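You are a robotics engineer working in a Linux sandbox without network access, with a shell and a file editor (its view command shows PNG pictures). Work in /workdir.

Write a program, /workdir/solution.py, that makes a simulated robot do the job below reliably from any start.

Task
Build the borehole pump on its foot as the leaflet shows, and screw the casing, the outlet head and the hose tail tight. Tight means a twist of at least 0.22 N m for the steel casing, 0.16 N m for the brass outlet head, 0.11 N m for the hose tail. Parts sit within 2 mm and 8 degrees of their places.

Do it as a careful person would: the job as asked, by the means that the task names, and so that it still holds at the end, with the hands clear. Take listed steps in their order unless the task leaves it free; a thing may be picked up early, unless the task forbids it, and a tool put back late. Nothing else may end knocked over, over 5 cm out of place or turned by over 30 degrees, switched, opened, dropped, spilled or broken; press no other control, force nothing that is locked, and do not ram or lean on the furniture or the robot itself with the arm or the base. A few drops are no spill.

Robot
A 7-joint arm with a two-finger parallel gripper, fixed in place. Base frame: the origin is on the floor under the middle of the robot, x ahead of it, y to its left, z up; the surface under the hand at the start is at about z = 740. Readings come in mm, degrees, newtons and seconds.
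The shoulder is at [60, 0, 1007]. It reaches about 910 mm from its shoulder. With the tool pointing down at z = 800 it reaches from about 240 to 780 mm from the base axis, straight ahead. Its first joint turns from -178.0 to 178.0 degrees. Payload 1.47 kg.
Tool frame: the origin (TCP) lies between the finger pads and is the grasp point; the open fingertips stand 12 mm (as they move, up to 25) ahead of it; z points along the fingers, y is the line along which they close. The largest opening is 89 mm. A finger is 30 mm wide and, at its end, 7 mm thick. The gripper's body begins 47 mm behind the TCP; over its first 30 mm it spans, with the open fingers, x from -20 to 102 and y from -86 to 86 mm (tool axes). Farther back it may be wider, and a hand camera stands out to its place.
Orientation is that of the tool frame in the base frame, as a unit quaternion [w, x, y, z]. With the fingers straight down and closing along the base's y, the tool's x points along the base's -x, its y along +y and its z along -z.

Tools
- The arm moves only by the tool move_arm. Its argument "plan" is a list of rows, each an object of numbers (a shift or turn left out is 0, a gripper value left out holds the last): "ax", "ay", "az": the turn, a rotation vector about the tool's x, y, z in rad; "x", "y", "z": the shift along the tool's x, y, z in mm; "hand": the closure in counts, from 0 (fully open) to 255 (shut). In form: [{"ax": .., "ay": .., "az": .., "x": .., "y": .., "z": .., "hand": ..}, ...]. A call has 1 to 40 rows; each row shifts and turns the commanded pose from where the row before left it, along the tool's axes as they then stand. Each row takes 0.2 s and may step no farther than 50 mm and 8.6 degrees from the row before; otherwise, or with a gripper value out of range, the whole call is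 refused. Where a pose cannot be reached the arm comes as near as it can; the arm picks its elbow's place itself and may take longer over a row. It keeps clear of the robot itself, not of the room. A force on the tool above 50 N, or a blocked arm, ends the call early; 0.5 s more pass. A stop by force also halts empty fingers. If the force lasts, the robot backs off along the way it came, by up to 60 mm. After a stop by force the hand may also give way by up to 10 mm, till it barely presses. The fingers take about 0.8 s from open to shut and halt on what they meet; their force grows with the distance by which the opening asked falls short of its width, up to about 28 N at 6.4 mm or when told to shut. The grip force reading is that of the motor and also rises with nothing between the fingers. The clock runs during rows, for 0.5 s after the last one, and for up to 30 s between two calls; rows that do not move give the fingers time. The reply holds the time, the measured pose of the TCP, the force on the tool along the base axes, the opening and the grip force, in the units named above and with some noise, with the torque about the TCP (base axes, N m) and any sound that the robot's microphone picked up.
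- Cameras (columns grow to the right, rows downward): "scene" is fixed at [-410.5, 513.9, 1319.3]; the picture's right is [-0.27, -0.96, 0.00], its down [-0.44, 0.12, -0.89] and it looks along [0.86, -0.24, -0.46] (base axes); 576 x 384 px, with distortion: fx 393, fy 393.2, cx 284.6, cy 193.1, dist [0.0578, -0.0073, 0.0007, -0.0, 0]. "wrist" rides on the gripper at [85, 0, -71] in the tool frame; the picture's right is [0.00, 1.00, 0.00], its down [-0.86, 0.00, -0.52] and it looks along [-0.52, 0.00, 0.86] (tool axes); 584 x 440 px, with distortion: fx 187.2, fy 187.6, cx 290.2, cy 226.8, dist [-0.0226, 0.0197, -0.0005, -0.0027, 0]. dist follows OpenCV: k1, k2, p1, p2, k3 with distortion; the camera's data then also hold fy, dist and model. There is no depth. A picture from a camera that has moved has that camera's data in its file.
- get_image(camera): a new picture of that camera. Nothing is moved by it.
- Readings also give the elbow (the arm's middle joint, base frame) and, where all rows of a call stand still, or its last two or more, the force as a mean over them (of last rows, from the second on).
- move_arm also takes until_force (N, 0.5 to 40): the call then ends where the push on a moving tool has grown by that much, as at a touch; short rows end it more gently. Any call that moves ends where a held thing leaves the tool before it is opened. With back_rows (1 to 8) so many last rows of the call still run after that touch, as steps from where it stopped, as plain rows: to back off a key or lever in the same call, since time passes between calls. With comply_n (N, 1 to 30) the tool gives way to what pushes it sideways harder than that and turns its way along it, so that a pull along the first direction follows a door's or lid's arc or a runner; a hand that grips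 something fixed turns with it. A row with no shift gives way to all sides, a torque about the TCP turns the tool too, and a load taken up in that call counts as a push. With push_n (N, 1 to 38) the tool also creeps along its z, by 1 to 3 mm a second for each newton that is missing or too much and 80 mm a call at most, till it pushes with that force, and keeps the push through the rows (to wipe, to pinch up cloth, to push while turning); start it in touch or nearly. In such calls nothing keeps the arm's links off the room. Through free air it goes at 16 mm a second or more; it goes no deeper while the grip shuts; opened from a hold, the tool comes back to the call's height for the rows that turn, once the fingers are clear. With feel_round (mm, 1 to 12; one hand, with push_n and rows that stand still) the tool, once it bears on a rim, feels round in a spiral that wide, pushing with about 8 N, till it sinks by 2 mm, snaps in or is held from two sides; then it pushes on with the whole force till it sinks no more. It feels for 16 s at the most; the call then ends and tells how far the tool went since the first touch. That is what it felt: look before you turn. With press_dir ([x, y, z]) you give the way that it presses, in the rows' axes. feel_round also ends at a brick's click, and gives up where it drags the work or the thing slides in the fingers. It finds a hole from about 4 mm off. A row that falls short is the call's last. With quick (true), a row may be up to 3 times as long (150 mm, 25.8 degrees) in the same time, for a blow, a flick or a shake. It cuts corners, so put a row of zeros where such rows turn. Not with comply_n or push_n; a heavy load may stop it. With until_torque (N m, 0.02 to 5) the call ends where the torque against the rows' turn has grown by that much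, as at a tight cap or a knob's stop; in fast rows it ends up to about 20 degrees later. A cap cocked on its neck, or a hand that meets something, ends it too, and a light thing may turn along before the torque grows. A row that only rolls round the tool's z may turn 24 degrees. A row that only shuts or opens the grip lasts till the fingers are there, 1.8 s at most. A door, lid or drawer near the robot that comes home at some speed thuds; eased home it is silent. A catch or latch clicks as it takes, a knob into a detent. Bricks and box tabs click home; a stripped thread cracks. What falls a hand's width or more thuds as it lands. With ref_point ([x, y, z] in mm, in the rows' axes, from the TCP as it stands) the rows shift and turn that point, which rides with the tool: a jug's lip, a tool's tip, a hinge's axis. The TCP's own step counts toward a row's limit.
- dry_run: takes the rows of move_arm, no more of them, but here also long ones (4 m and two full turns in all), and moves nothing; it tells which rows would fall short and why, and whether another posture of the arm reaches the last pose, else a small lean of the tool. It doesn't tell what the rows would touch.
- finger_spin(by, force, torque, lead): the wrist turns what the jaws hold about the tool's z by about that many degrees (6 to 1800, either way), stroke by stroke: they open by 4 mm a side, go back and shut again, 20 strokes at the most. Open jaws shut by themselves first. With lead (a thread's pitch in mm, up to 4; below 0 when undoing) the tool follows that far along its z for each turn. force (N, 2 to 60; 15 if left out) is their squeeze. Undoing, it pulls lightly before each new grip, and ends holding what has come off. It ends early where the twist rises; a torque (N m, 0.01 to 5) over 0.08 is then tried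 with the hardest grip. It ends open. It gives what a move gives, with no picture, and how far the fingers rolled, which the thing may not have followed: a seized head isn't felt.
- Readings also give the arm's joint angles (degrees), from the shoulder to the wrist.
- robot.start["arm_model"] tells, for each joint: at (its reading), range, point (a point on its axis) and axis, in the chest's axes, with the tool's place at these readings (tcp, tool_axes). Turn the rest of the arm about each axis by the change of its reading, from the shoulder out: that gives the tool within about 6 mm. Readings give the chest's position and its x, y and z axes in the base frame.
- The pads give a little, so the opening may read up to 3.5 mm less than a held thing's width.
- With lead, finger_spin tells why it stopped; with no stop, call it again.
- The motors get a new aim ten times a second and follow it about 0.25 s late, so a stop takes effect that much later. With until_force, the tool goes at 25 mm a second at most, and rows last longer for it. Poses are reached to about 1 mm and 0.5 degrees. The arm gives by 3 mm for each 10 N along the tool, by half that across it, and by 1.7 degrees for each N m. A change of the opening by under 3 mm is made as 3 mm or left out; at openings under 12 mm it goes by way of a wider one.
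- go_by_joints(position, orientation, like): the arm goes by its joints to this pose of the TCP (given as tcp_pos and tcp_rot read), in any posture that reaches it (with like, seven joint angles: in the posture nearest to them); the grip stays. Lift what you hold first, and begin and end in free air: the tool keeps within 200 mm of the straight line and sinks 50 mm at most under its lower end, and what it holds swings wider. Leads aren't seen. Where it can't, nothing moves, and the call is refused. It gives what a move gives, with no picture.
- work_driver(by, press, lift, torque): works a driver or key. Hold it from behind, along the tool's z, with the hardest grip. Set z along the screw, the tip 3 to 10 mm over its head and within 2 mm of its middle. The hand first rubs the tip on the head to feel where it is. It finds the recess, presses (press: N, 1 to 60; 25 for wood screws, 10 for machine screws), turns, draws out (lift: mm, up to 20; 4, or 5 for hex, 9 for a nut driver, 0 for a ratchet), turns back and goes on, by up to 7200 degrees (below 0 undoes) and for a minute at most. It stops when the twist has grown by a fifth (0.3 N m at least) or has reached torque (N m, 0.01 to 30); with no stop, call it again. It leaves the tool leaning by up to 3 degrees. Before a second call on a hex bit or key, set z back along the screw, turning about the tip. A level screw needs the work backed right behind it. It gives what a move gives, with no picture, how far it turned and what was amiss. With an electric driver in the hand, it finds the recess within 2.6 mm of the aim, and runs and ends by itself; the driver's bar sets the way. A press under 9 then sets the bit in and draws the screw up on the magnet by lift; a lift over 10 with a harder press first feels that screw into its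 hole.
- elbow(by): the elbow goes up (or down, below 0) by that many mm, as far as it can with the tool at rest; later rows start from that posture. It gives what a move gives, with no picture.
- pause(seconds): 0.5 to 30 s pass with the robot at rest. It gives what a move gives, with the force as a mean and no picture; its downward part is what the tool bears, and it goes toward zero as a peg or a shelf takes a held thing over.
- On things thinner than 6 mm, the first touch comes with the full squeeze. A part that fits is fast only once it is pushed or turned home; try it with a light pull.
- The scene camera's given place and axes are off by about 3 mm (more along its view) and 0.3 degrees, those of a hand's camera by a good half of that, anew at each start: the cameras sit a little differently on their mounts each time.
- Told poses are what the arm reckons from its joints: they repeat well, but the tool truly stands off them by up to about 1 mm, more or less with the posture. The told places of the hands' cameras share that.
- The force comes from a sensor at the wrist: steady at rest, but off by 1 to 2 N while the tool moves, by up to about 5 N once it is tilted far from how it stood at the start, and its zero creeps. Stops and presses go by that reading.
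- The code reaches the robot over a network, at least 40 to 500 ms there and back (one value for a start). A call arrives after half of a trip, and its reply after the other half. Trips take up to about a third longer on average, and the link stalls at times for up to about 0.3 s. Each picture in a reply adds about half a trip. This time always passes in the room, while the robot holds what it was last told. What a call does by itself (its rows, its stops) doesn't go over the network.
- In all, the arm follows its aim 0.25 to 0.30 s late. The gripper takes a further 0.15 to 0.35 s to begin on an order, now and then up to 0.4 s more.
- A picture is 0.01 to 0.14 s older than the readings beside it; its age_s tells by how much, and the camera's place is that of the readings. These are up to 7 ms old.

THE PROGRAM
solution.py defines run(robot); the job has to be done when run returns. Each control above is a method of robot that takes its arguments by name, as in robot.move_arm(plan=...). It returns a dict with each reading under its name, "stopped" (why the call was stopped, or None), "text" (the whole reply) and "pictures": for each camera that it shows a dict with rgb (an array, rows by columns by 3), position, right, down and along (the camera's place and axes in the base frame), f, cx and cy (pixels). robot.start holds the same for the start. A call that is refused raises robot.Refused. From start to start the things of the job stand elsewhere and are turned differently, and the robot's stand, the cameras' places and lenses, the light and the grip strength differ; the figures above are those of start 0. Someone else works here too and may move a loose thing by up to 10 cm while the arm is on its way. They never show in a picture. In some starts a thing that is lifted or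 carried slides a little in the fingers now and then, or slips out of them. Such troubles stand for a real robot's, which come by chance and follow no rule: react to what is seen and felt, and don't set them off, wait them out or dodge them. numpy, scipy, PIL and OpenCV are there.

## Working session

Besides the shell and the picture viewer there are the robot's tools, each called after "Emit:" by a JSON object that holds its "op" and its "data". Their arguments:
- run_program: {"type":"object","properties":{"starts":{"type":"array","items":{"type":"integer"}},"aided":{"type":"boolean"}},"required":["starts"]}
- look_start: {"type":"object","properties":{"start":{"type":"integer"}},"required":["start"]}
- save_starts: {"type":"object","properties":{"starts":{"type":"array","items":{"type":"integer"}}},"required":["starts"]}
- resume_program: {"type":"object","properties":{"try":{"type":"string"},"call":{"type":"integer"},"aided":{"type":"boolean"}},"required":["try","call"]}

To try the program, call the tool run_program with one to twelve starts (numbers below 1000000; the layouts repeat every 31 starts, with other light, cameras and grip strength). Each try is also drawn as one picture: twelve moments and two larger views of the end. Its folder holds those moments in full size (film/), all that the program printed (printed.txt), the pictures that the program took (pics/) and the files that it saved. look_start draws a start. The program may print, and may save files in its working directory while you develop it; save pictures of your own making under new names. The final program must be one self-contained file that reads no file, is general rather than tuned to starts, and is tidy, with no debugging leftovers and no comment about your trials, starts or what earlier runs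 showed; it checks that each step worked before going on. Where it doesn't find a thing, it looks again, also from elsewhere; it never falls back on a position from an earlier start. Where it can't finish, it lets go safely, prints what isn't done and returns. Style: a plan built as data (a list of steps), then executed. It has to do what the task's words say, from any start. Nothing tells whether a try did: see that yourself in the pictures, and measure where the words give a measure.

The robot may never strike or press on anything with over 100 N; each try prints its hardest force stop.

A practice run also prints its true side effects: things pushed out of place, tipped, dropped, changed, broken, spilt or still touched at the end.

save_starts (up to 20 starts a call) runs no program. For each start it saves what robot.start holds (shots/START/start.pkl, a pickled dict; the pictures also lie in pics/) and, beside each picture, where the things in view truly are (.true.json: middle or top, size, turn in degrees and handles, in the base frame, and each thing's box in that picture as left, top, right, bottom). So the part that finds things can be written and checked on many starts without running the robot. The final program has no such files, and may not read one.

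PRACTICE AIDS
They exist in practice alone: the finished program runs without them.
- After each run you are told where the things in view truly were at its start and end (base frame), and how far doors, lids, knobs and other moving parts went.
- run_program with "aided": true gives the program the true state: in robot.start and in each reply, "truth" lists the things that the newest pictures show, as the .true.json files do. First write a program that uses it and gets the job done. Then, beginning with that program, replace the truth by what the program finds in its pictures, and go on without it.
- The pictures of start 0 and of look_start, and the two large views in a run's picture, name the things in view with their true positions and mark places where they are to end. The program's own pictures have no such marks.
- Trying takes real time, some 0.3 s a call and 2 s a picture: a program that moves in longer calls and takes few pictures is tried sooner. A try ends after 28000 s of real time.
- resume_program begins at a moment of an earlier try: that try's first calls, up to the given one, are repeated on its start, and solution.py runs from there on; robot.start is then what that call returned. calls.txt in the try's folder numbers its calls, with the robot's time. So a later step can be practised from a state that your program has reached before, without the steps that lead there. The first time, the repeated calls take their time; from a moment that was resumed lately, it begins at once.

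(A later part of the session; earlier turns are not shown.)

Emit:
{"op": "run_program", "data": {"starts": [322,316,335,336,337,338], "aided": true}}

```text
start 322: the program ran to its end; ended at 615 s after 185 calls; force stops 0; side effects: none; picture: runs/045_start322/film.png
truly, at the start (base frame, mm): blue intake screen middle [483.0, 491.0, 751.0], turned -44.0 degrees; cream impeller middle [310.0, 255.0, 746.0], turned 133.0 degrees; black diffuser middle [422.0, 252.0, 751.0], turned 48.0 degrees; cream impeller middle [265.0, 408.0, 746.0], turned 40.0 degrees; black diffuser middle [601.0, 240.0, 751.0], turned 7.0 degrees; cream impeller middle [204.0, 439.0, 746.0], turned 100.0 degrees; black diffuser middle [563.0, 108.0, 751.0], turned 171.0 degrees; cream impeller middle [534.0, 446.0, 746.0], turned -43.0 degrees; black diffuser middle [367.0, 308.0, 751.0], turned -62.0 degrees; cream impeller middle [644.0, 310.0, 746.0], turned 79.0 degrees; black diffuser middle [499.0, 188.0, 751.0], turned -106.0 degrees; green shaft guide middle [658.0, 38.0, 755.0], turned -143.0 degrees; red poppet middle [354.0, 420.0, 755.0], turned -76.0 degrees; steel casing middle [578.0, 392.0, 812.0], turned -145.0 degrees; brass outlet head middle [729.0, 148.0, 758.0], turned 56.0 degrees; hose tail middle [412.0, 385.0, 763.0], turned -105.0 degrees
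truly, at the end (base frame, mm): blue intake screen middle [483.0, 491.0, 751.0], turned -44.0 degrees; cream impeller middle [310.0, 255.0, 746.0], turned 133.0 degrees; black diffuser middle [422.0, 252.0, 751.0], turned 48.0 degrees; cream impeller middle [265.0, 408.0, 746.0], turned 40.0 degrees; black diffuser middle [601.0, 240.0, 751.0], turned 7.0 degrees; cream impeller middle [204.0, 439.0, 746.0], turned 100.0 degrees; black diffuser middle [563.0, 108.0, 751.0], turned 171.0 degrees; cream impeller middle [534.0, 446.0, 746.0], turned -43.0 degrees; black diffuser middle [367.0, 308.0, 751.0], turned -62.0 degrees; cream impeller middle [644.0, 310.0, 746.0], turned 79.0 degrees; black diffuser middle [499.0, 188.0, 751.0], turned -106.0 degrees; green shaft guide middle [658.0, 38.0, 755.0], turned -143.0 degrees; red poppet middle [354.0, 420.0, 755.0], turned -76.0 degrees; steel casing middle [481.0, 325.0, 864.0], turned -128.0 degrees; brass outlet head middle [481.0, 325.0, 948.0], turned 97.0 degrees; hose tail middle [481.0, 325.0, 980.0], turned -110.0 degrees
leaflet [668. 514.]
Not fitted: intake screen, impeller, diffuser, impeller, diffuser, impeller, diffuser, impeller, diffuser, impeller, diffuser, shaft guide, poppet.
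calls 185 real 528 s

start 316: the program ran to its end; ended at 587 s after 181 calls; force stops 0; side effects: none; picture: runs/045_start316/film.png
truly, at the start (base frame, mm): blue intake screen middle [616.0, 421.0, 751.0], turned 35.0 degrees; cream impeller middle [351.0, 405.0, 746.0], turned 86.0 degrees; black diffuser middle [731.0, 11.0, 751.0], turned -18.0 degrees; cream impeller middle [449.0, 603.0, 746.0], turned 59.0 degrees; black diffuser middle [585.0, 71.0, 751.0], turned -28.0 degrees; cream impeller middle [286.0, 363.0, 746.0], turned 14.0 degrees; black diffuser middle [668.0, 147.0, 751.0], turned -154.0 degrees; cream impeller middle [531.0, 591.0, 746.0], turned 28.0 degrees; black diffuser middle [580.0, 202.0, 751.0], turned -96.0 degrees; cream impeller middle [494.0, 148.0, 746.0], turned -114.0 degrees; black diffuser middle [424.0, 236.0, 751.0], turned 144.0 degrees; green shaft guide middle [762.0, 236.0, 755.0], turned -90.0 degrees; red poppet middle [485.0, 280.0, 755.0], turned -125.0 degrees; steel casing middle [690.0, 324.0, 812.0], turned -74.0 degrees; brass outlet head middle [828.0, 130.0, 758.0], turned -139.0 degrees; hose tail middle [547.0, 393.0, 763.0], turned -129.0 degrees
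truly, at the end (base frame, mm): blue intake screen middle [616.0, 421.0, 751.0], turned 35.0 degrees; cream impeller middle [351.0, 405.0, 746.0], turned 86.0 degrees; black diffuser middle [731.0, 11.0, 751.0], turned -18.0 degrees; cream impeller middle [449.0, 603.0, 746.0], turned 59.0 degrees; black diffuser middle [585.0, 71.0, 751.0], turned -28.0 degrees; cream impeller middle [286.0, 363.0, 746.0], turned 14.0 degrees; black diffuser middle [668.0, 147.0, 751.0], turned -154.0 degrees; cream impeller middle [531.0, 591.0, 746.0], turned 28.0 degrees; black diffuser middle [580.0, 202.0, 751.0], turned -96.0 degrees; cream impeller middle [494.0, 148.0, 746.0], turned -114.0 degrees; black diffuser middle [424.0, 236.0, 751.0], turned 144.0 degrees; green shaft guide middle [762.0, 236.0, 755.0], turned -90.0 degrees; red poppet middle [485.0, 280.0, 755.0], turned -125.0 degrees; steel casing middle [587.0, 290.0, 864.0], turned -76.0 degrees; brass outlet head middle [587.0, 290.0, 948.0], turned -98.0 degrees; hose tail middle [587.0, 290.0, 980.0], turned -132.0 degrees
leaflet [773. 477.]
Not fitted: intake screen, impeller, diffuser, impeller, diffuser, impeller, diffuser, impeller, diffuser, impeller, diffuser, shaft guide, poppet.
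calls 181 real 457 s

start 335: the program ran to its end; ended at 654 s after 183 calls; force stops 0; side effects: none; picture: runs/045_start335/film.png
truly, at the start (base frame, mm): blue intake screen middle [510.0, 394.0, 751.0], turned -54.0 degrees; cream impeller middle [496.0, 560.0, 746.0], turned -132.0 degrees; black diffuser middle [577.0, 83.0, 751.0], turned 7.0 degrees; cream impeller middle [600.0, 363.0, 746.0], turned 86.0 degrees; black diffuser middle [523.0, 180.0, 751.0], turned 93.0 degrees; cream impeller middle [255.0, 307.0, 746.0], turned 117.0 degrees; black diffuser middle [403.0, 238.0, 751.0], turned 78.0 degrees; cream impeller middle [327.0, 413.0, 746.0], turned -33.0 degrees; black diffuser middle [575.0, -42.0, 751.0], turned 61.0 degrees; cream impeller middle [467.0, 292.0, 746.0], turned 9.0 degrees; black diffuser middle [752.0, 5.0, 751.0], turned 58.0 degrees; green shaft guide middle [722.0, 209.0, 755.0], turned -76.0 degrees; red poppet middle [369.0, 314.0, 755.0], turned 79.0 degrees; steel casing middle [707.0, 108.0, 812.0], turned 57.0 degrees; brass outlet head middle [634.0, 150.0, 758.0], turned -48.0 degrees; hose tail middle [313.0, 520.0, 763.0], turned -141.0 degrees
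truly, at the end (base frame, mm): blue intake screen middle [510.0, 394.0, 751.0], turned -54.0 degrees; cream impeller middle [496.0, 560.0, 746.0], turned -132.0 degrees; black diffuser middle [577.0, 83.0, 751.0], turned 7.0 degrees; cream impeller middle [600.0, 363.0, 746.0], turned 86.0 degrees; black diffuser middle [523.0, 180.0, 751.0], turned 93.0 degrees; cream impeller middle [255.0, 307.0, 746.0], turned 117.0 degrees; black diffuser middle [403.0, 238.0, 751.0], turned 78.0 degrees; cream impeller middle [327.0, 413.0, 746.0], turned -33.0 degrees; black diffuser middle [575.0, -42.0, 751.0], turned 61.0 degrees; cream impeller middle [467.0, 292.0, 746.0], turned 9.0 degrees; black diffuser middle [752.0, 5.0, 751.0], turned 58.0 degrees; green shaft guide middle [722.0, 209.0, 755.0], turned -76.0 degrees; red poppet middle [369.0, 314.0, 755.0], turned 79.0 degrees; steel casing middle [552.0, 255.0, 864.0], turned 81.0 degrees; brass outlet head middle [552.0, 255.0, 948.0], turned -29.0 degrees; hose tail middle [552.0, 255.0, 980.0], turned 170.0 degrees
leaflet [750. 423.]
Not fitted: intake screen, impeller, diffuser, impeller, diffuser, impeller, diffuser, impeller, diffuser, impeller, diffuser, shaft guide, poppet.
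calls 183 real 482 s

start 336: the program ran to its end; ended at 652 s after 183 calls; force stops 0; side effects: none; picture: runs/045_start336/film.png
truly, at the start (base frame, mm): blue intake screen middle [495.0, 460.0, 751.0], turned -35.0 degrees; cream impeller middle [169.0, 373.0, 746.0], turned -139.0 degrees; black diffuser middle [687.0, 68.0, 751.0], turned -21.0 degrees; cream impeller middle [273.0, 320.0, 746.0], turned 62.0 degrees; black diffuser middle [550.0, 125.0, 751.0], turned -42.0 degrees; cream impeller middle [399.0, 291.0, 746.0], turned -101.0 degrees; black diffuser middle [637.0, 322.0, 751.0], turned 99.0 degrees; cream impeller middle [326.0, 441.0, 746.0], turned 48.0 degrees; black diffuser middle [458.0, 164.0, 751.0], turned -142.0 degrees; cream impeller middle [468.0, 357.0, 745.0], turned 73.0 degrees; black diffuser middle [560.0, 399.0, 751.0], turned 163.0 degrees; green shaft guide middle [677.0, 229.0, 755.0], turned 133.0 degrees; red poppet middle [250.0, 392.0, 755.0], turned -128.0 degrees; steel casing middle [763.0, 191.0, 812.0], turned -24.0 degrees; brass outlet head middle [598.0, 203.0, 758.0], turned -133.0 degrees; hose tail middle [364.0, 199.0, 763.0], turned 9.0 degrees
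truly, at the end (base frame, mm): blue intake screen middle [495.0, 460.0, 751.0], turned -35.0 degrees; cream impeller middle [169.0, 373.0, 746.0], turned -139.0 degrees; black diffuser middle [687.0, 68.0, 751.0], turned -21.0 degrees; cream impeller middle [273.0, 320.0, 746.0], turned 62.0 degrees; black diffuser middle [550.0, 125.0, 751.0], turned -42.0 degrees; cream impeller middle [399.0, 291.0, 746.0], turned -101.0 degrees; black diffuser middle [637.0, 322.0, 751.0], turned 99.0 degrees; cream impeller middle [326.0, 441.0, 746.0], turned 48.0 degrees; black diffuser middle [458.0, 164.0, 751.0], turned -142.0 degrees; cream impeller middle [468.0, 357.0, 745.0], turned 73.0 degrees; black diffuser middle [560.0, 399.0, 751.0], turned 163.0 degrees; green shaft guide middle [677.0, 229.0, 755.0], turned 133.0 degrees; red poppet middle [250.0, 392.0, 755.0], turned -128.0 degrees; steel casing middle [516.0, 290.0, 864.0], turned 12.0 degrees; brass outlet head middle [516.0, 290.0, 948.0], turned -115.0 degrees; hose tail middle [516.0, 290.0, 980.0], turned 6.0 degrees
leaflet [701. 476.]
Not fitted: intake screen, impeller, diffuser, impeller, diffuser, impeller, diffuser, impeller, diffuser, impeller, diffuser, shaft guide, poppet.
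calls 183 real 520 s

start 337: the program ran to its end; ended at 620 s after 186 calls; force stops 0; side effects: none; picture: runs/045_start337/film.png
truly, at the start (base frame, mm): blue intake screen middle [592.0, 218.0, 751.0], turned -45.0 degrees; cream impeller middle [499.0, 419.0, 746.0], turned -23.0 degrees; black diffuser middle [588.0, -211.0, 751.0], turned 39.0 degrees; cream impeller middle [394.0, 345.0, 746.0], turned 33.0 degrees; black diffuser middle [470.0, -189.0, 751.0], turned 7.0 degrees; cream impeller middle [431.0, 213.0, 746.0], turned 87.0 degrees; black diffuser middle [736.0, -160.0, 751.0], turned 91.0 degrees; cream impeller middle [479.0, 113.0, 746.0], turned -171.0 degrees; black diffuser middle [649.0, -12.0, 751.0], turned -115.0 degrees; cream impeller middle [695.0, 328.0, 746.0], turned -123.0 degrees; black diffuser middle [645.0, -86.0, 751.0], turned -95.0 degrees; green shaft guide middle [561.0, -44.0, 755.0], turned -67.0 degrees; red poppet middle [689.0, 66.0, 755.0], turned 20.0 degrees; steel casing middle [755.0, -231.0, 812.0], turned -99.0 degrees; brass outlet head middle [455.0, -32.0, 758.0], turned 18.0 degrees; hose tail middle [376.0, 109.0, 763.0], turned -29.0 degrees
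truly, at the end (base frame, mm): blue intake screen middle [592.0, 218.0, 751.0], turned -45.0 degrees; cream impeller middle [499.0, 419.0, 746.0], turned -23.0 degrees; black diffuser middle [588.0, -211.0, 751.0], turned 39.0 degrees; cream impeller middle [394.0, 345.0, 746.0], turned 33.0 degrees; black diffuser middle [470.0, -189.0, 751.0], turned 7.0 degrees; cream impeller middle [431.0, 213.0, 746.0], turned 87.0 degrees; black diffuser middle [736.0, -160.0, 751.0], turned 91.0 degrees; cream impeller middle [479.0, 113.0, 746.0], turned -171.0 degrees; black diffuser middle [649.0, -12.0, 751.0], turned -115.0 degrees; cream impeller middle [695.0, 328.0, 746.0], turned -123.0 degrees; black diffuser middle [645.0, -86.0, 751.0], turned -95.0 degrees; green shaft guide middle [561.0, -44.0, 755.0], turned -67.0 degrees; red poppet middle [689.0, 66.0, 755.0], turned 20.0 degrees; steel casing middle [570.0, 90.0, 864.0], turned -53.0 degrees; brass outlet head middle [570.0, 90.0, 948.0], turned 30.0 degrees; hose tail middle [570.0, 90.0, 980.0], turned -30.0 degrees
leaflet [834.  93.]
Not fitted: intake screen, impeller, diffuser, impeller, diffuser, impeller, diffuser, impeller, diffuser, impeller, diffuser, shaft guide, poppet.
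calls 186 real 504 s

start 338: the program ran to its end; ended at 595 s after 182 calls; force stops 0; side effects: none; picture: runs/045_start338/film.png
truly, at the start (base frame, mm): blue intake screen middle [707.0, -112.0, 751.0], turned 14.0 degrees; cream impeller middle [455.0, -14.0, 746.0], turned -92.0 degrees; black diffuser middle [499.0, -87.0, 751.0], turned 22.0 degrees; cream impeller middle [688.0, -9.0, 746.0], turned 179.0 degrees; black diffuser middle [555.0, -169.0, 751.0], turned 135.0 degrees; cream impeller middle [544.0, 5.0, 745.0], turned -107.0 degrees; black diffuser middle [679.0, -281.0, 751.0], turned 170.0 degrees; cream impeller middle [565.0, 212.0, 746.0], turned 45.0 degrees; black diffuser middle [630.0, -463.0, 751.0], turned 81.0 degrees; cream impeller middle [504.0, 80.0, 746.0], turned -138.0 degrees; black diffuser middle [466.0, -221.0, 751.0], turned -73.0 degrees; green shaft guide middle [492.0, -318.0, 755.0], turned 180.0 degrees; red poppet middle [546.0, -6.0, 766.0], turned 147.0 degrees; steel casing middle [766.0, -472.0, 812.0], turned 137.0 degrees; brass outlet head middle [749.0, -367.0, 758.0], turned -171.0 degrees; hose tail middle [599.0, 98.0, 763.0], turned 129.0 degrees
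truly, at the end (base frame, mm): blue intake screen middle [707.0, -112.0, 751.0], turned 14.0 degrees; cream impeller middle [455.0, -14.0, 746.0], turned -92.0 degrees; black diffuser middle [499.0, -87.0, 751.0], turned 22.0 degrees; cream impeller middle [688.0, -9.0, 746.0], turned 179.0 degrees; black diffuser middle [555.0, -169.0, 751.0], turned 135.0 degrees; cream impeller middle [544.0, 5.0, 745.0], turned -107.0 degrees; black diffuser middle [679.0, -281.0, 751.0], turned 170.0 degrees; cream impeller middle [565.0, 212.0, 746.0], turned 45.0 degrees; black diffuser middle [630.0, -463.0, 751.0], turned 81.0 degrees; cream impeller middle [504.0, 80.0, 746.0], turned -138.0 degrees; black diffuser middle [466.0, -221.0, 751.0], turned -73.0 degrees; green shaft guide middle [492.0, -318.0, 755.0], turned 180.0 degrees; red poppet middle [546.0, -6.0, 766.0], turned 147.0 degrees; steel casing middle [620.0, -110.0, 864.0], turned 145.0 degrees; brass outlet head middle [620.0, -110.0, 948.0], turned -156.0 degrees; hose tail middle [620.0, -110.0, 980.0], turned 65.0 degrees
leaflet [ 883. -108.]
Not fitted: intake screen, impeller, diffuser, impeller, diffuser, impeller, diffuser, impeller, diffuser, impeller, diffuser, shaft guide, poppet.
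calls 182 real 477 s
```

```bash
cd /workdir && for r in runs/045_*; do echo "$r: "; awk '/> fit \(hose tail/{f=1} f&&/look_in_hand/{g=1} g{print; if(/gauge/) exit}' $r/log.txt | sed 's/  */ /g' | cut -c1-170; done
```

```text
runs/045_start316: 
154 look_in_hand() -> None G[-14.9 0.1 29.1] l44.4 j[ 50 3 -1 114 -51 57 97] [('ose tail', [520.0, 314.0, 997.0], -139.0, 0)]
156 lower(P[ 576. 292. 1012.7] y-21 l44.4 r-66) -> 4.17 d[1. 0.4 4.2] F[2.3, 0.5, 4.5]
157 STOP move_arm stopped in row 3: it sank and bears again, or is held from two sides; the commanded pose is now the measured one
157 feel_down() -> None d[0. 0. 0.] F[1.2, 1.2, 0.7]
158 lower(P[ 577.8 293.2 1012.7] y-21 l44.7 r-66) -> 0.00 d[0. 0.1 1.2] F[0.1, 0.5, 2.1]
162 lower(P[ 579.9 292.1 1025.2] y-21 l45.0 r-66) -> 10.30 d[-0.5 -0.7 0. ] F[-0.2, -0.1, 1.1]
163 gauge(hose tail@217) -> 221.30 
runs/045_start322: 
160 look_in_hand() -> None G[-14.9 -0.1 28.2] l44.3 j[ 57 -8 3 127 -51 58 100] [('ose tail', [413.0, 339.0, 997.0], -115.0, 0)]
162 lower(P[ 473.3 326.2 1012.1] y-12 l44.3 r-69) -> 0.00 d[-1.3 1.3 2. ] F[-3.0, 2.8, 4.0]
166 lower(P[ 473.5 327. 1025.1] y-12 l45.0 r-69) -> 10.20 d[ 0.1 -0.1 0. ] F[-1.3, 1.1, 2.3]
167 gauge(hose tail@217) -> 221.20 
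runs/045_start335: 
156 look_in_hand() -> None G[-13.9 -0.2 28.4] l45.3 j[ 20 -4 -15 122 51 58 -99] [('ose tail', [538.0, 186.0, 997.0], 162.0, 1)]
158 lower(P[ 550.9 244.1 1011.4] y77 l45.3 r69) -> 5.23 d[-0.9 0.6 5.2] F[-3.2, -1.5, 7.7]
159 feel_down() -> None d[0. 0. 0.] F[-8.2, -4.4, 11.4]
160 lower(P[ 548.2 244.3 1011.4] y74 l47.2 r65) -> 0.00 d[0. 0. 2.] F[-8.6, -5.4, 14.2]
165 lower(P[ 549.2 247.9 1024.3] y74 l45.0 r64) -> 10.20 d[0.4 0.6 0. ] F[0.4, -0.7, 1.4]
166 gauge(hose tail@217) -> 221.20 
runs/045_start336: 
156 look_in_hand() -> None G[-14.9 0.1 28.8] l43.7 j[ 40 -7 14 125 -50 57 99] [('ose tail', [451.0, 312.0, 996.0], -2.0, 0)]
158 lower(P[ 509.2 293.5 1012.6] y-18 l43.7 r-68) -> 4.38 d[-0.4 -0.2 4.4] F[-2.2, -2.9, 6.0]
159 STOP move_arm stopped in row 3: it sank and bears again, or is held from two sides; the commanded pose is now the measured one
159 feel_down() -> None d[0. 0. 0.] F[0.0, -0.5, 0.6]
160 lower(P[ 507.9 292.6 1012.6] y-18 l44.2 r-69) -> 0.00 d[0. 0.1 1.7] F[-1.9, -2.4, 3.0]
164 lower(P[ 509.4 291.8 1024.8] y-18 l45.0 r-69) -> 10.60 d[0.7 0.8 0. ] F[0.4, 0.3, 0.3]
165 gauge(hose tail@217) -> 221.60 
runs/045_start337: 
161 look_in_hand() -> None G[-14.4 -0.4 28. ] l44.8 j[ 36 -11 -2 129 -52 60 100] [('ose tail', [517.0, 133.0, 997.0], -38.0, 1)]
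163 lower(P[ 562.4 94.8 1011.6] y-40 l44.8 r-69) -> 0.00 d[-0.4 1.9 2.2] F[-2.0, 2.0, 5.1]
167 lower(P[ 564.2 95.6 1025. ] y-40 l45.0 r-69) -> 10.10 d[-0. 0.2 0. ] F[-0.2, -0.1, 0.9]
168 gauge(hose tail@217) -> 221.10 
runs/045_start338: 
155 look_in_hand() -> None G[-15. 0.1 29. ] l44.9 j[ 16 -1 -6 119 -52 58 98] [('ose tail', [588.0, -47.0, 997.0], 58.0, 0)]
157 lower(P[ 617.8 -100.6 1012.7] y-61 l44.9 r-68) -> 3.93 d[-0.8 -0.8 0. ] F[-1.6, 0.5, -0.1]
158 STOP move_arm stopped in row 3: it sank and bears again, or is held from two sides; the commanded pose is now the measured one
158 feel_down() -> None d[0. 0. 0.] F[-2.5, 0.5, -0.6]
159 lower(P[ 616.1 -101.3 1012.7] y-62 l45.4 r-68) -> 0.00 d[0. 0. 1.3] F[-4.0, 0.2, 1.4]
163 lower(P[ 617.2 -103.8 1025. ] y-62 l45.0 r-68) -> 10.60 d[ 0.9 -0. 0. ] F[-0.9, 0.7, 0.3]
164 gauge(hose tail@217) -> 221.60 
```

```bash
cd /workdir && cat src/a_geometry.py src/b_parts.py
```

```text
"""Builds the borehole pump on its foot and screws the casing, outlet head and hose tail tight.

Lengths are in mm and angles in degrees, in the base frame unless a name says otherwise.
"""
from dataclasses import dataclass, replace
from functools import lru_cache, partial
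from itertools import islice, product

import cv2
import numpy as np
from scipy import ndimage
from scipy.optimize import least_squares
from scipy.spatial.transform import Rotation

TABLE = 740.0
UP = np.array([0.0, 0.0, 1.0])
SHOULDER = np.array([60.0, 0.0, 0.0])
CAMERA = np.array([85.0, 0.0, -71.0])   # the wrist camera in the tool frame
WRIST = np.array([0.0, 0.0, -250.0])    # the wrist's middle in the tool frame
LEAN = 33.0                             # at this lean the camera looks straight down
FREE_RANGES = ((0, -98, 98), (3, 38, 168), (4, -160, 160), (6, -160, 160))   # (joint, from, to) for the arm at work


class Trouble(Exception):
    """A step did not work out; the message says what was seen or felt."""


# ---------------------------------------------------------------- geometry

def wrap(angle, period=360.0):
    return (angle + period / 2) % period - period / 2


def heading(angle):
    return np.array([np.cos(np.radians(angle)), np.sin(np.radians(angle)), 0.0])


def bearing(vector):
    return float(np.degrees(np.arctan2(vector[1], vector[0])))


def turn(rotation_vector):
    return cv2.Rodrigues(np.radians(np.asarray(rotation_vector, float)))[0]


def apart(a, b):
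    """Distance seen from above."""
    return float(np.hypot(a[0] - b[0], a[1] - b[1]))


def at_height(point, z):
    return np.array([point[0], point[1], z], float)


def grid(*axes):
    return np.stack(np.meshgrid(*axes, indexing="ij"), -1).astype(float)


def circle(step):
    return np.array([heading(angle) for angle in range(0, 360, step)])


CIRCLE, FINE_CIRCLE = circle(15), circle(5)


def fingertip(opening):
    """How far the fingertips stand ahead of the TCP; they swing on 55 mm links."""
    return float(np.sqrt(55 ** 2 - (opening / 2 - 9) ** 2) - 30)


def hand_pieces(opening):
    """The hand as convex pieces in the tool frame, each given by two rectangles; the pads come first."""
    half, tip = opening / 2, fingertip(opening)
    fingers = [(((-15, 15), (half, half + 7), tip), ((-15, 15), (half, half + 13), tip - 42)),
               (((-9, 9), (half + 6, half + 14), tip - 27), ((-14, 14), (half, half + 20), tip - 42)),
               (((-14, 14), (half, half + 20), tip - 42), ((-14, 14), (half / 2, half + 34), -47)),
               (((-14, 14), (0, half + 34), -47), ((-14, 14), (0, half + 42), -77))]
    body = [(((-24, 29), (-50, 50), -47), ((-37, 37), (-50, 50), -75)),
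            (((-37, 37), (-50, 50), -75), ((-45, 45), (-50, 50), -170)),
            (((-57, -36), (-17, 17), -79), ((-57, -36), (-17, 17), -114)),
            (((72, 98), (-13, 13), -55), ((68, 102), (-13, 13), -95)),
            (((35, 85), (-10, 10), -85), ((35, 60), (-10, 10), -125))]

    def corners(piece, side=1):
        return np.array([[[(x, side * y, z) for y in ys] for x in xs] for xs, ys, z in piece], float)

    return [corners(piece, side) for piece in fingers for side in (1, -1)] + [corners(piece) for piece in body]


@lru_cache(None)
def hand_points(opening):
    """Points all over the hand in the tool frame: those of the pads, and those of the rest."""
    def skin(corners, spacing):
        counts = [int(np.linalg.norm(np.diff(corners, axis=axis), axis=3).max() / spacing) + 2 for axis in range(3)]
        shares = grid(*(np.linspace(0, 1, count) for count in counts)).reshape(-1, 3)
        shares = shares[(shares % 1 == 0).any(axis=1)]
        return np.einsum("ni,nj,nk,ijkx->nx", *np.stack([1 - shares.T, shares.T], -1), corners)

    pieces = hand_pieces(opening)
    return np.vstack([skin(piece, 5) for piece in pieces[:2]]), np.vstack([skin(piece, 11) for piece in pieces[2:]])


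@dataclass(frozen=True, eq=False)
class Pose:
    """A tool pose.

    yaw is the direction of the camera's side, and lean swings the fingers towards that side.
    In all planned poses bank is 0, so that the fingers close level.
    """
    at: np.ndarray
    yaw: float
    lean: float
    bank: float = 0.0

    @staticmethod
    def placing(tool_point, point, *angles):
        """The pose that brings a point of the tool frame to a point in the room."""
        return Pose(point - Pose(point, *angles).axes @ tool_point, *angles)

    @property
    def axes(self):
        return turn([0, 0, self.yaw]) @ turn([0, -self.lean, 0]) @ turn([self.bank + 180, 0, 0])

    @property
    def roll(self):
        """The yaw against the way in which the arm reaches out."""
        return wrap(self.yaw - bearing(self.to_room(WRIST) - SHOULDER))

    @property
    def in_plane(self):
        return abs(self.roll) < 1

    def to_room(self, tool_points):
        return self.at + tool_points @ self.axes.T

    def shifted(self, by):
        return replace(self, at=self.at + by)

    def raised(self, by):
        return self.shifted(by * UP)

    def at_height(self, z):
        return replace(self, at=at_height(self.at, z))

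    def way_to(self, goal, step=40.0, swing=7.5):
        """Poses up to goal. The wrist curves round the shoulder and never winds past its stop."""
        a, b = self.to_room(WRIST) - SHOULDER, goal.to_room(WRIST) - SHOULDER
        sweep = wrap(bearing(b) - bearing(a))
        first = np.array([np.hypot(*a[:2]), bearing(a), a[2], self.yaw, self.lean, self.bank])
        last = np.array([np.hypot(*b[:2]), bearing(a) + sweep, b[2],
                         self.yaw + sweep + goal.roll - self.roll, goal.lean, goal.bank])
        count = int(np.linalg.norm((last - first)[3:]) / swing) + 1
        while True:
            way = [Pose.placing(WRIST, SHOULDER + out * heading(towards) + z * UP, *angles)
                   for out, towards, z, *angles in np.linspace(first, last, count + 1)]
            longest = np.linalg.norm(np.diff([pose.at for pose in way], axis=0), axis=1).max()
            if longest <= step:
                return way[1:]
            count = int(count * longest / step) + 1


class Kinematics:
    """The arm's chain, used to judge reach and where the links are."""

    def __init__(self, start):
        model, chest = start["arm_model"], np.array(start["chest position"])
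        self.zero, self.limits = np.array(model["at"]), np.array(model["range"])
        self.points, self.tcp = model["point"] + chest, model["tcp"] + chest
        self.axes = np.array([axis / np.linalg.norm(axis) for axis in np.array(model["axis"])])
        self.tool = Rotation.from_matrix(np.transpose(model["tool_axes"])).as_matrix()

    def forward(self, joints):
        rotation, shift, points, axes = np.eye(3), np.zeros(3), [], []
        for point, axis, angle in zip(self.points, self.axes, joints - self.zero):
            points.append(rotation @ point + shift)
            axes.append(rotation @ axis)
            step = turn(axis * angle)
            shift = shift + rotation @ (point - step @ point)
            rotation = rotation @ step
        return rotation @ self.tcp + shift, rotation @ self.tool, np.array(points), np.array(axes)

    def solve(self, pose):
        """Joint angles for the pose with the elbow up, or None if it is out of reach."""
        axes = pose.axes
        joints = np.array([wrap(pose.yaw - pose.roll), 20, 0, 90, 0, 90, -pose.roll])
        for _ in range(25):
            tcp, tool, points, joint_axes = self.forward(joints)
            error = np.r_[pose.at - tcp, 200 * cv2.Rodrigues(axes @ tool.T)[0].ravel(), -200 * np.radians(joints[2])]
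            if np.abs(error).max() < 0.7:
                return joints
            jacobian = np.vstack([np.cross(joint_axes, tcp - points).T, 200 * joint_axes.T, 200 * np.eye(7)[2]])
            step = np.linalg.solve(jacobian.T @ jacobian + 30 * np.eye(7), jacobian.T @ error)
            joints = np.clip(joints + np.degrees(step) / max(1, np.abs(step).max() / 0.5),
                             self.limits[:, 0] + 6, self.limits[:, 1] - 6)
        return None

    def link_points(self, pose, slack=0):
        """Points under the forearm and wrist, or None unless the arm can move freely about the pose.

        slack lets the joints go that much nearer to their limits. A straight wrist can only follow
        moves in the arm's own plane.
        """
        joints = self.solve(pose) if apart(pose.to_room(WRIST), SHOULDER) > 230 - slack else None
        if joints is None or any(not low - slack <= joints[index] <= high + slack for index, low, high in FREE_RANGES):
            return None
        if joints[5] < 16 - slack and not pose.in_plane:
            return None
        _, _, points, axes = self.forward(joints)
        end, bow = points[4], points[4] - 45 * axes[5]   # the forearm's end, and where it bows out beside the wrist
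        spine = np.vstack([np.linspace(end - 300 * axes[4], end, 16), np.linspace(bow - 100 * axes[4], bow, 5),
                           np.linspace(end, pose.to_room(WRIST), 4),
                           pose.to_room(np.linspace(WRIST, (0, 0, -175), 4))])
        ball = np.vstack([CIRCLE[::2], 0.7 * (CIRCLE[::3] - UP), -UP])
        return (spine[:, None] + 52 * ball).reshape(-1, 3)


# ---------------------------------------------------------------- the parts and the plan

@dataclass(frozen=True)
class Mark:
    """Tells a part's like ends apart: its colour on one circle against that on another, each as (radius, height)."""
    circle: tuple
    against: tuple
    upright: float       # the ratio when the part is upright
    upside_down: float
    spokes: int = 0      # if given, a pattern of so many spokes is measured on the first circle


@dataclass(frozen=True)
class Kind:
    """A part's shape about its axis and how it is handled. Heights count from its lower end."""
    name: str
    colour: str
    outline: tuple          # corners of the outer shape as (radius, height)
    rims: tuple             # circles that show from above, the surest first: (radius, height, its colour's side),
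                            # and the height of the wall's lower edge where that makes the outline
    under: tuple            # the same when it is upside down
    mark: Mark = None
    bore: float = 0.0       # radius of the hole right through it
    stem: bool = False      # its lowest section is bare steel
    hold: float = 0.0       # where the fingertips cross its axis for fitting
    leans: tuple = (45, 33)   # the tool's leans for fitting; the shaft has to pass between palm and camera
    probe: float = 0.0      # the opening at which the fingertips can press on its top
    rests: tuple = (0, 90, 180)   # tilts at which it can lie on the bench

    @property
    def height(self):
        return self.outline[-1][1]

    @property
    def radius(self):
        return max(r for r, _ in self.outline)

    @property
    def waist(self):
        """The height of the middle of its widest section."""
        return float(np.mean([z for r, z in self.outline if r == self.radius]))

    @property
    def drum(self):
        """Whether its outline is the same either way up."""
        return all(r > self.radius - 3 for r, _ in self.outline)

    def width_at(self, height):
        return 2 * np.interp(height, *np.transpose(self.outline)[::-1])


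INSIDE, EITHER, OUTSIDE = 1, 0, -1
SCREEN = Kind("intake screen", "blue", ((30, 0), (30, 22)),
              rims=((30, 22, INSIDE), (28, 0, OUTSIDE)), under=(),
              bore=28, hold=13, leans=(37.3,), probe=52, rests=(0, 90))
IMPELLER = Kind("impeller", "cream", ((19.4, 0), (19.4, 11)),
                rims=((19.4, 11, INSIDE), (5.5, 11, OUTSIDE)), under=((19.4, 0, INSIDE),),
                mark=Mark((7.8, 11), (13, 11), 1.0, 0.6), bore=5.5, hold=4.8, leans=(45, 37), probe=20)
DIFFUSER = Kind("diffuser", "black", ((24.5, 0), (24.5, 19), (21.7, 22)),
                rims=((24.5, 19, INSIDE, 0), (7.3, 22, EITHER)), under=((6.7, 19.5, OUTSIDE), (23.5, 0, INSIDE, 19)),
                mark=Mark((16, 21), (16, 21), 0.05, 0.012, spokes=9), bore=7.3, hold=7, leans=(45, 37), probe=22)
GUIDE = Kind("shaft guide", "green", ((24.5, 0), (24.5, 30)),
             rims=((24.5, 29, INSIDE),), under=((24.5, 0, INSIDE),),
             mark=Mark((16, 30), (22, 30), 0.6, 1.0), bore=4.5, hold=12, probe=22)
POPPET = Kind("poppet", "red", ((3.5, 0), (3.5, 13), (20, 13), (20, 16.5), (6.5, 17), (6.5, 30)),
              rims=((20, 16, INSIDE),), under=((20, 13, INSIDE),),
              mark=Mark((1.5, 28), (13, 16), 1.0, 0.1), stem=True, hold=22, rests=(0, 36, 135, 180))
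CASING = Kind("casing", "steel", ((27.5, 0), (27.5, 144)),
              rims=((25, 144, INSIDE), (25, 0, EITHER)), under=((25, 0, INSIDE), (25, 144, EITHER)),
              bore=25, hold=114, probe=46)
HEAD = Kind("outlet head", "brass", ((24.5, 0), (24.5, 5), (27.5, 5), (27.5, 18), (13, 28), (13, 35.5)),
            rims=((27.5, 18, INSIDE),), under=((27.5, 5, INSIDE),),
            bore=8, hold=9, probe=16, rests=(0, 90, 132, 180))
TAIL = Kind("hose tail", "steel", ((8, 0), (8, 9), (12, 9), (12, 20), (6.7, 20), (6.7, 46)),
            rims=((4.2, 46, INSIDE), (6.4, 46, OUTSIDE), (11.4, 20, OUTSIDE)),
            under=((4.2, 0, INSIDE), (8, 0, OUTSIDE), (11.4, 9, OUTSIDE)), bore=4, hold=27, rests=(0, 95, 180))


@dataclass(frozen=True)
class Step:
    """One picture of the leaflet: a part, and the height over the bench at which its lower end is to sit."""
    kind: Kind
    seat: float
    twist: float = 0.0      # in N m, for a part that is screwed on
    wrench: float = 0.0     # how far up the part the fingertips reach to screw it

    @property
    def landing(self):
        """Where its lower end comes to rest before it is screwed on."""
        return self.seat + (THREAD if self.twist else 0)


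PLAN = [
    Step(SCREEN, 29),
    *(step for stage in range(5) for step in (Step(IMPELLER, 67 + 19 * stage), Step(DIFFUSER, 64 + 19 * stage))),
    Step(GUIDE, 159),
    Step(POPPET, 176),
    Step(CASING, 52, twist=0.22, wrench=107),
    Step(HEAD, 190.5, twist=0.16, wrench=7),
    Step(TAIL, 217, twist=0.11, wrench=11),
]
PITCH, THREAD = 1.5, 4.5   # of all three threads: the pitch, and the length that is screwed in
SHAFT_TIP, HEX_TOP = 172.0, 155.0
FOOT_TOP, FULL_HEIGHT = 67.0, 226.0   # the height of the pump's body before the first step and before the last


@dataclass(frozen=True, eq=False)
class Part:
    """A part in the room: the middle of its axis, and the direction of its upper end."""
    kind: Kind
    centre: np.ndarray
    axis: np.ndarray

    @staticmethod
    def resting(kind, place, tilt=0.0, towards=0.0):
        sin, cos = np.sin(np.radians(tilt)), np.cos(np.radians(tilt))
        rise = max(r * abs(sin) - (z - kind.height / 2) * cos for r, z in kind.outline)
        return Part(kind, at_height(place, TABLE + rise), sin * heading(towards) + cos * UP)

    @property
    def tilt(self):
        return float(np.degrees(np.arctan2(np.hypot(*self.axis[:2]), self.axis[2])))

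    @property
    def lowest(self):
        return float(self.rings(self.kind.outline)[..., 2].min())

    @property
    def on_end(self):
        return abs(self.axis[2]) > 0.99

    @property
    def stands(self):
        return self.on_end and self.lowest < TABLE + 2

    @property
    def rims(self):
        return self.kind.rims if self.axis[2] > 0 else self.kind.under

    def at(self, height):
        return self.centre + (height - self.kind.height / 2) * self.axis

    def rings(self, corners, directions=CIRCLE):
        """Points round the axis for each (radius, height)."""
        spokes = directions @ turn(self.tilt * heading(bearing(self.axis) + 90)).T
        corners = np.asarray(corners, float).reshape(len(corners), -1, 2)
        return self.at(corners[..., 1:]) + corners[..., :1] * spokes

    def surface(self, spacing=2.0, directions=FINE_CIRCLE):
        """Points all over the outer shape."""
        outline = np.array([(0, 0), *self.kind.outline, (0, self.kind.height)], float)
        corners = [np.linspace(a, b, int(np.linalg.norm(b - a) / spacing) + 2) for a, b in zip(outline, outline[1:])]
        return self.rings(np.vstack(corners), directions).reshape(-1, 3)

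    def touches(self, points, margin):
        heights = (points - self.at(0)) @ self.axis
        radii = np.linalg.norm(np.cross(points - self.centre, self.axis), axis=1)
        return bool(np.any((np.abs(heights - self.kind.height / 2) < self.kind.height / 2 + margin)
                           & (radii < self.kind.width_at(heights) / 2 + margin)))
```

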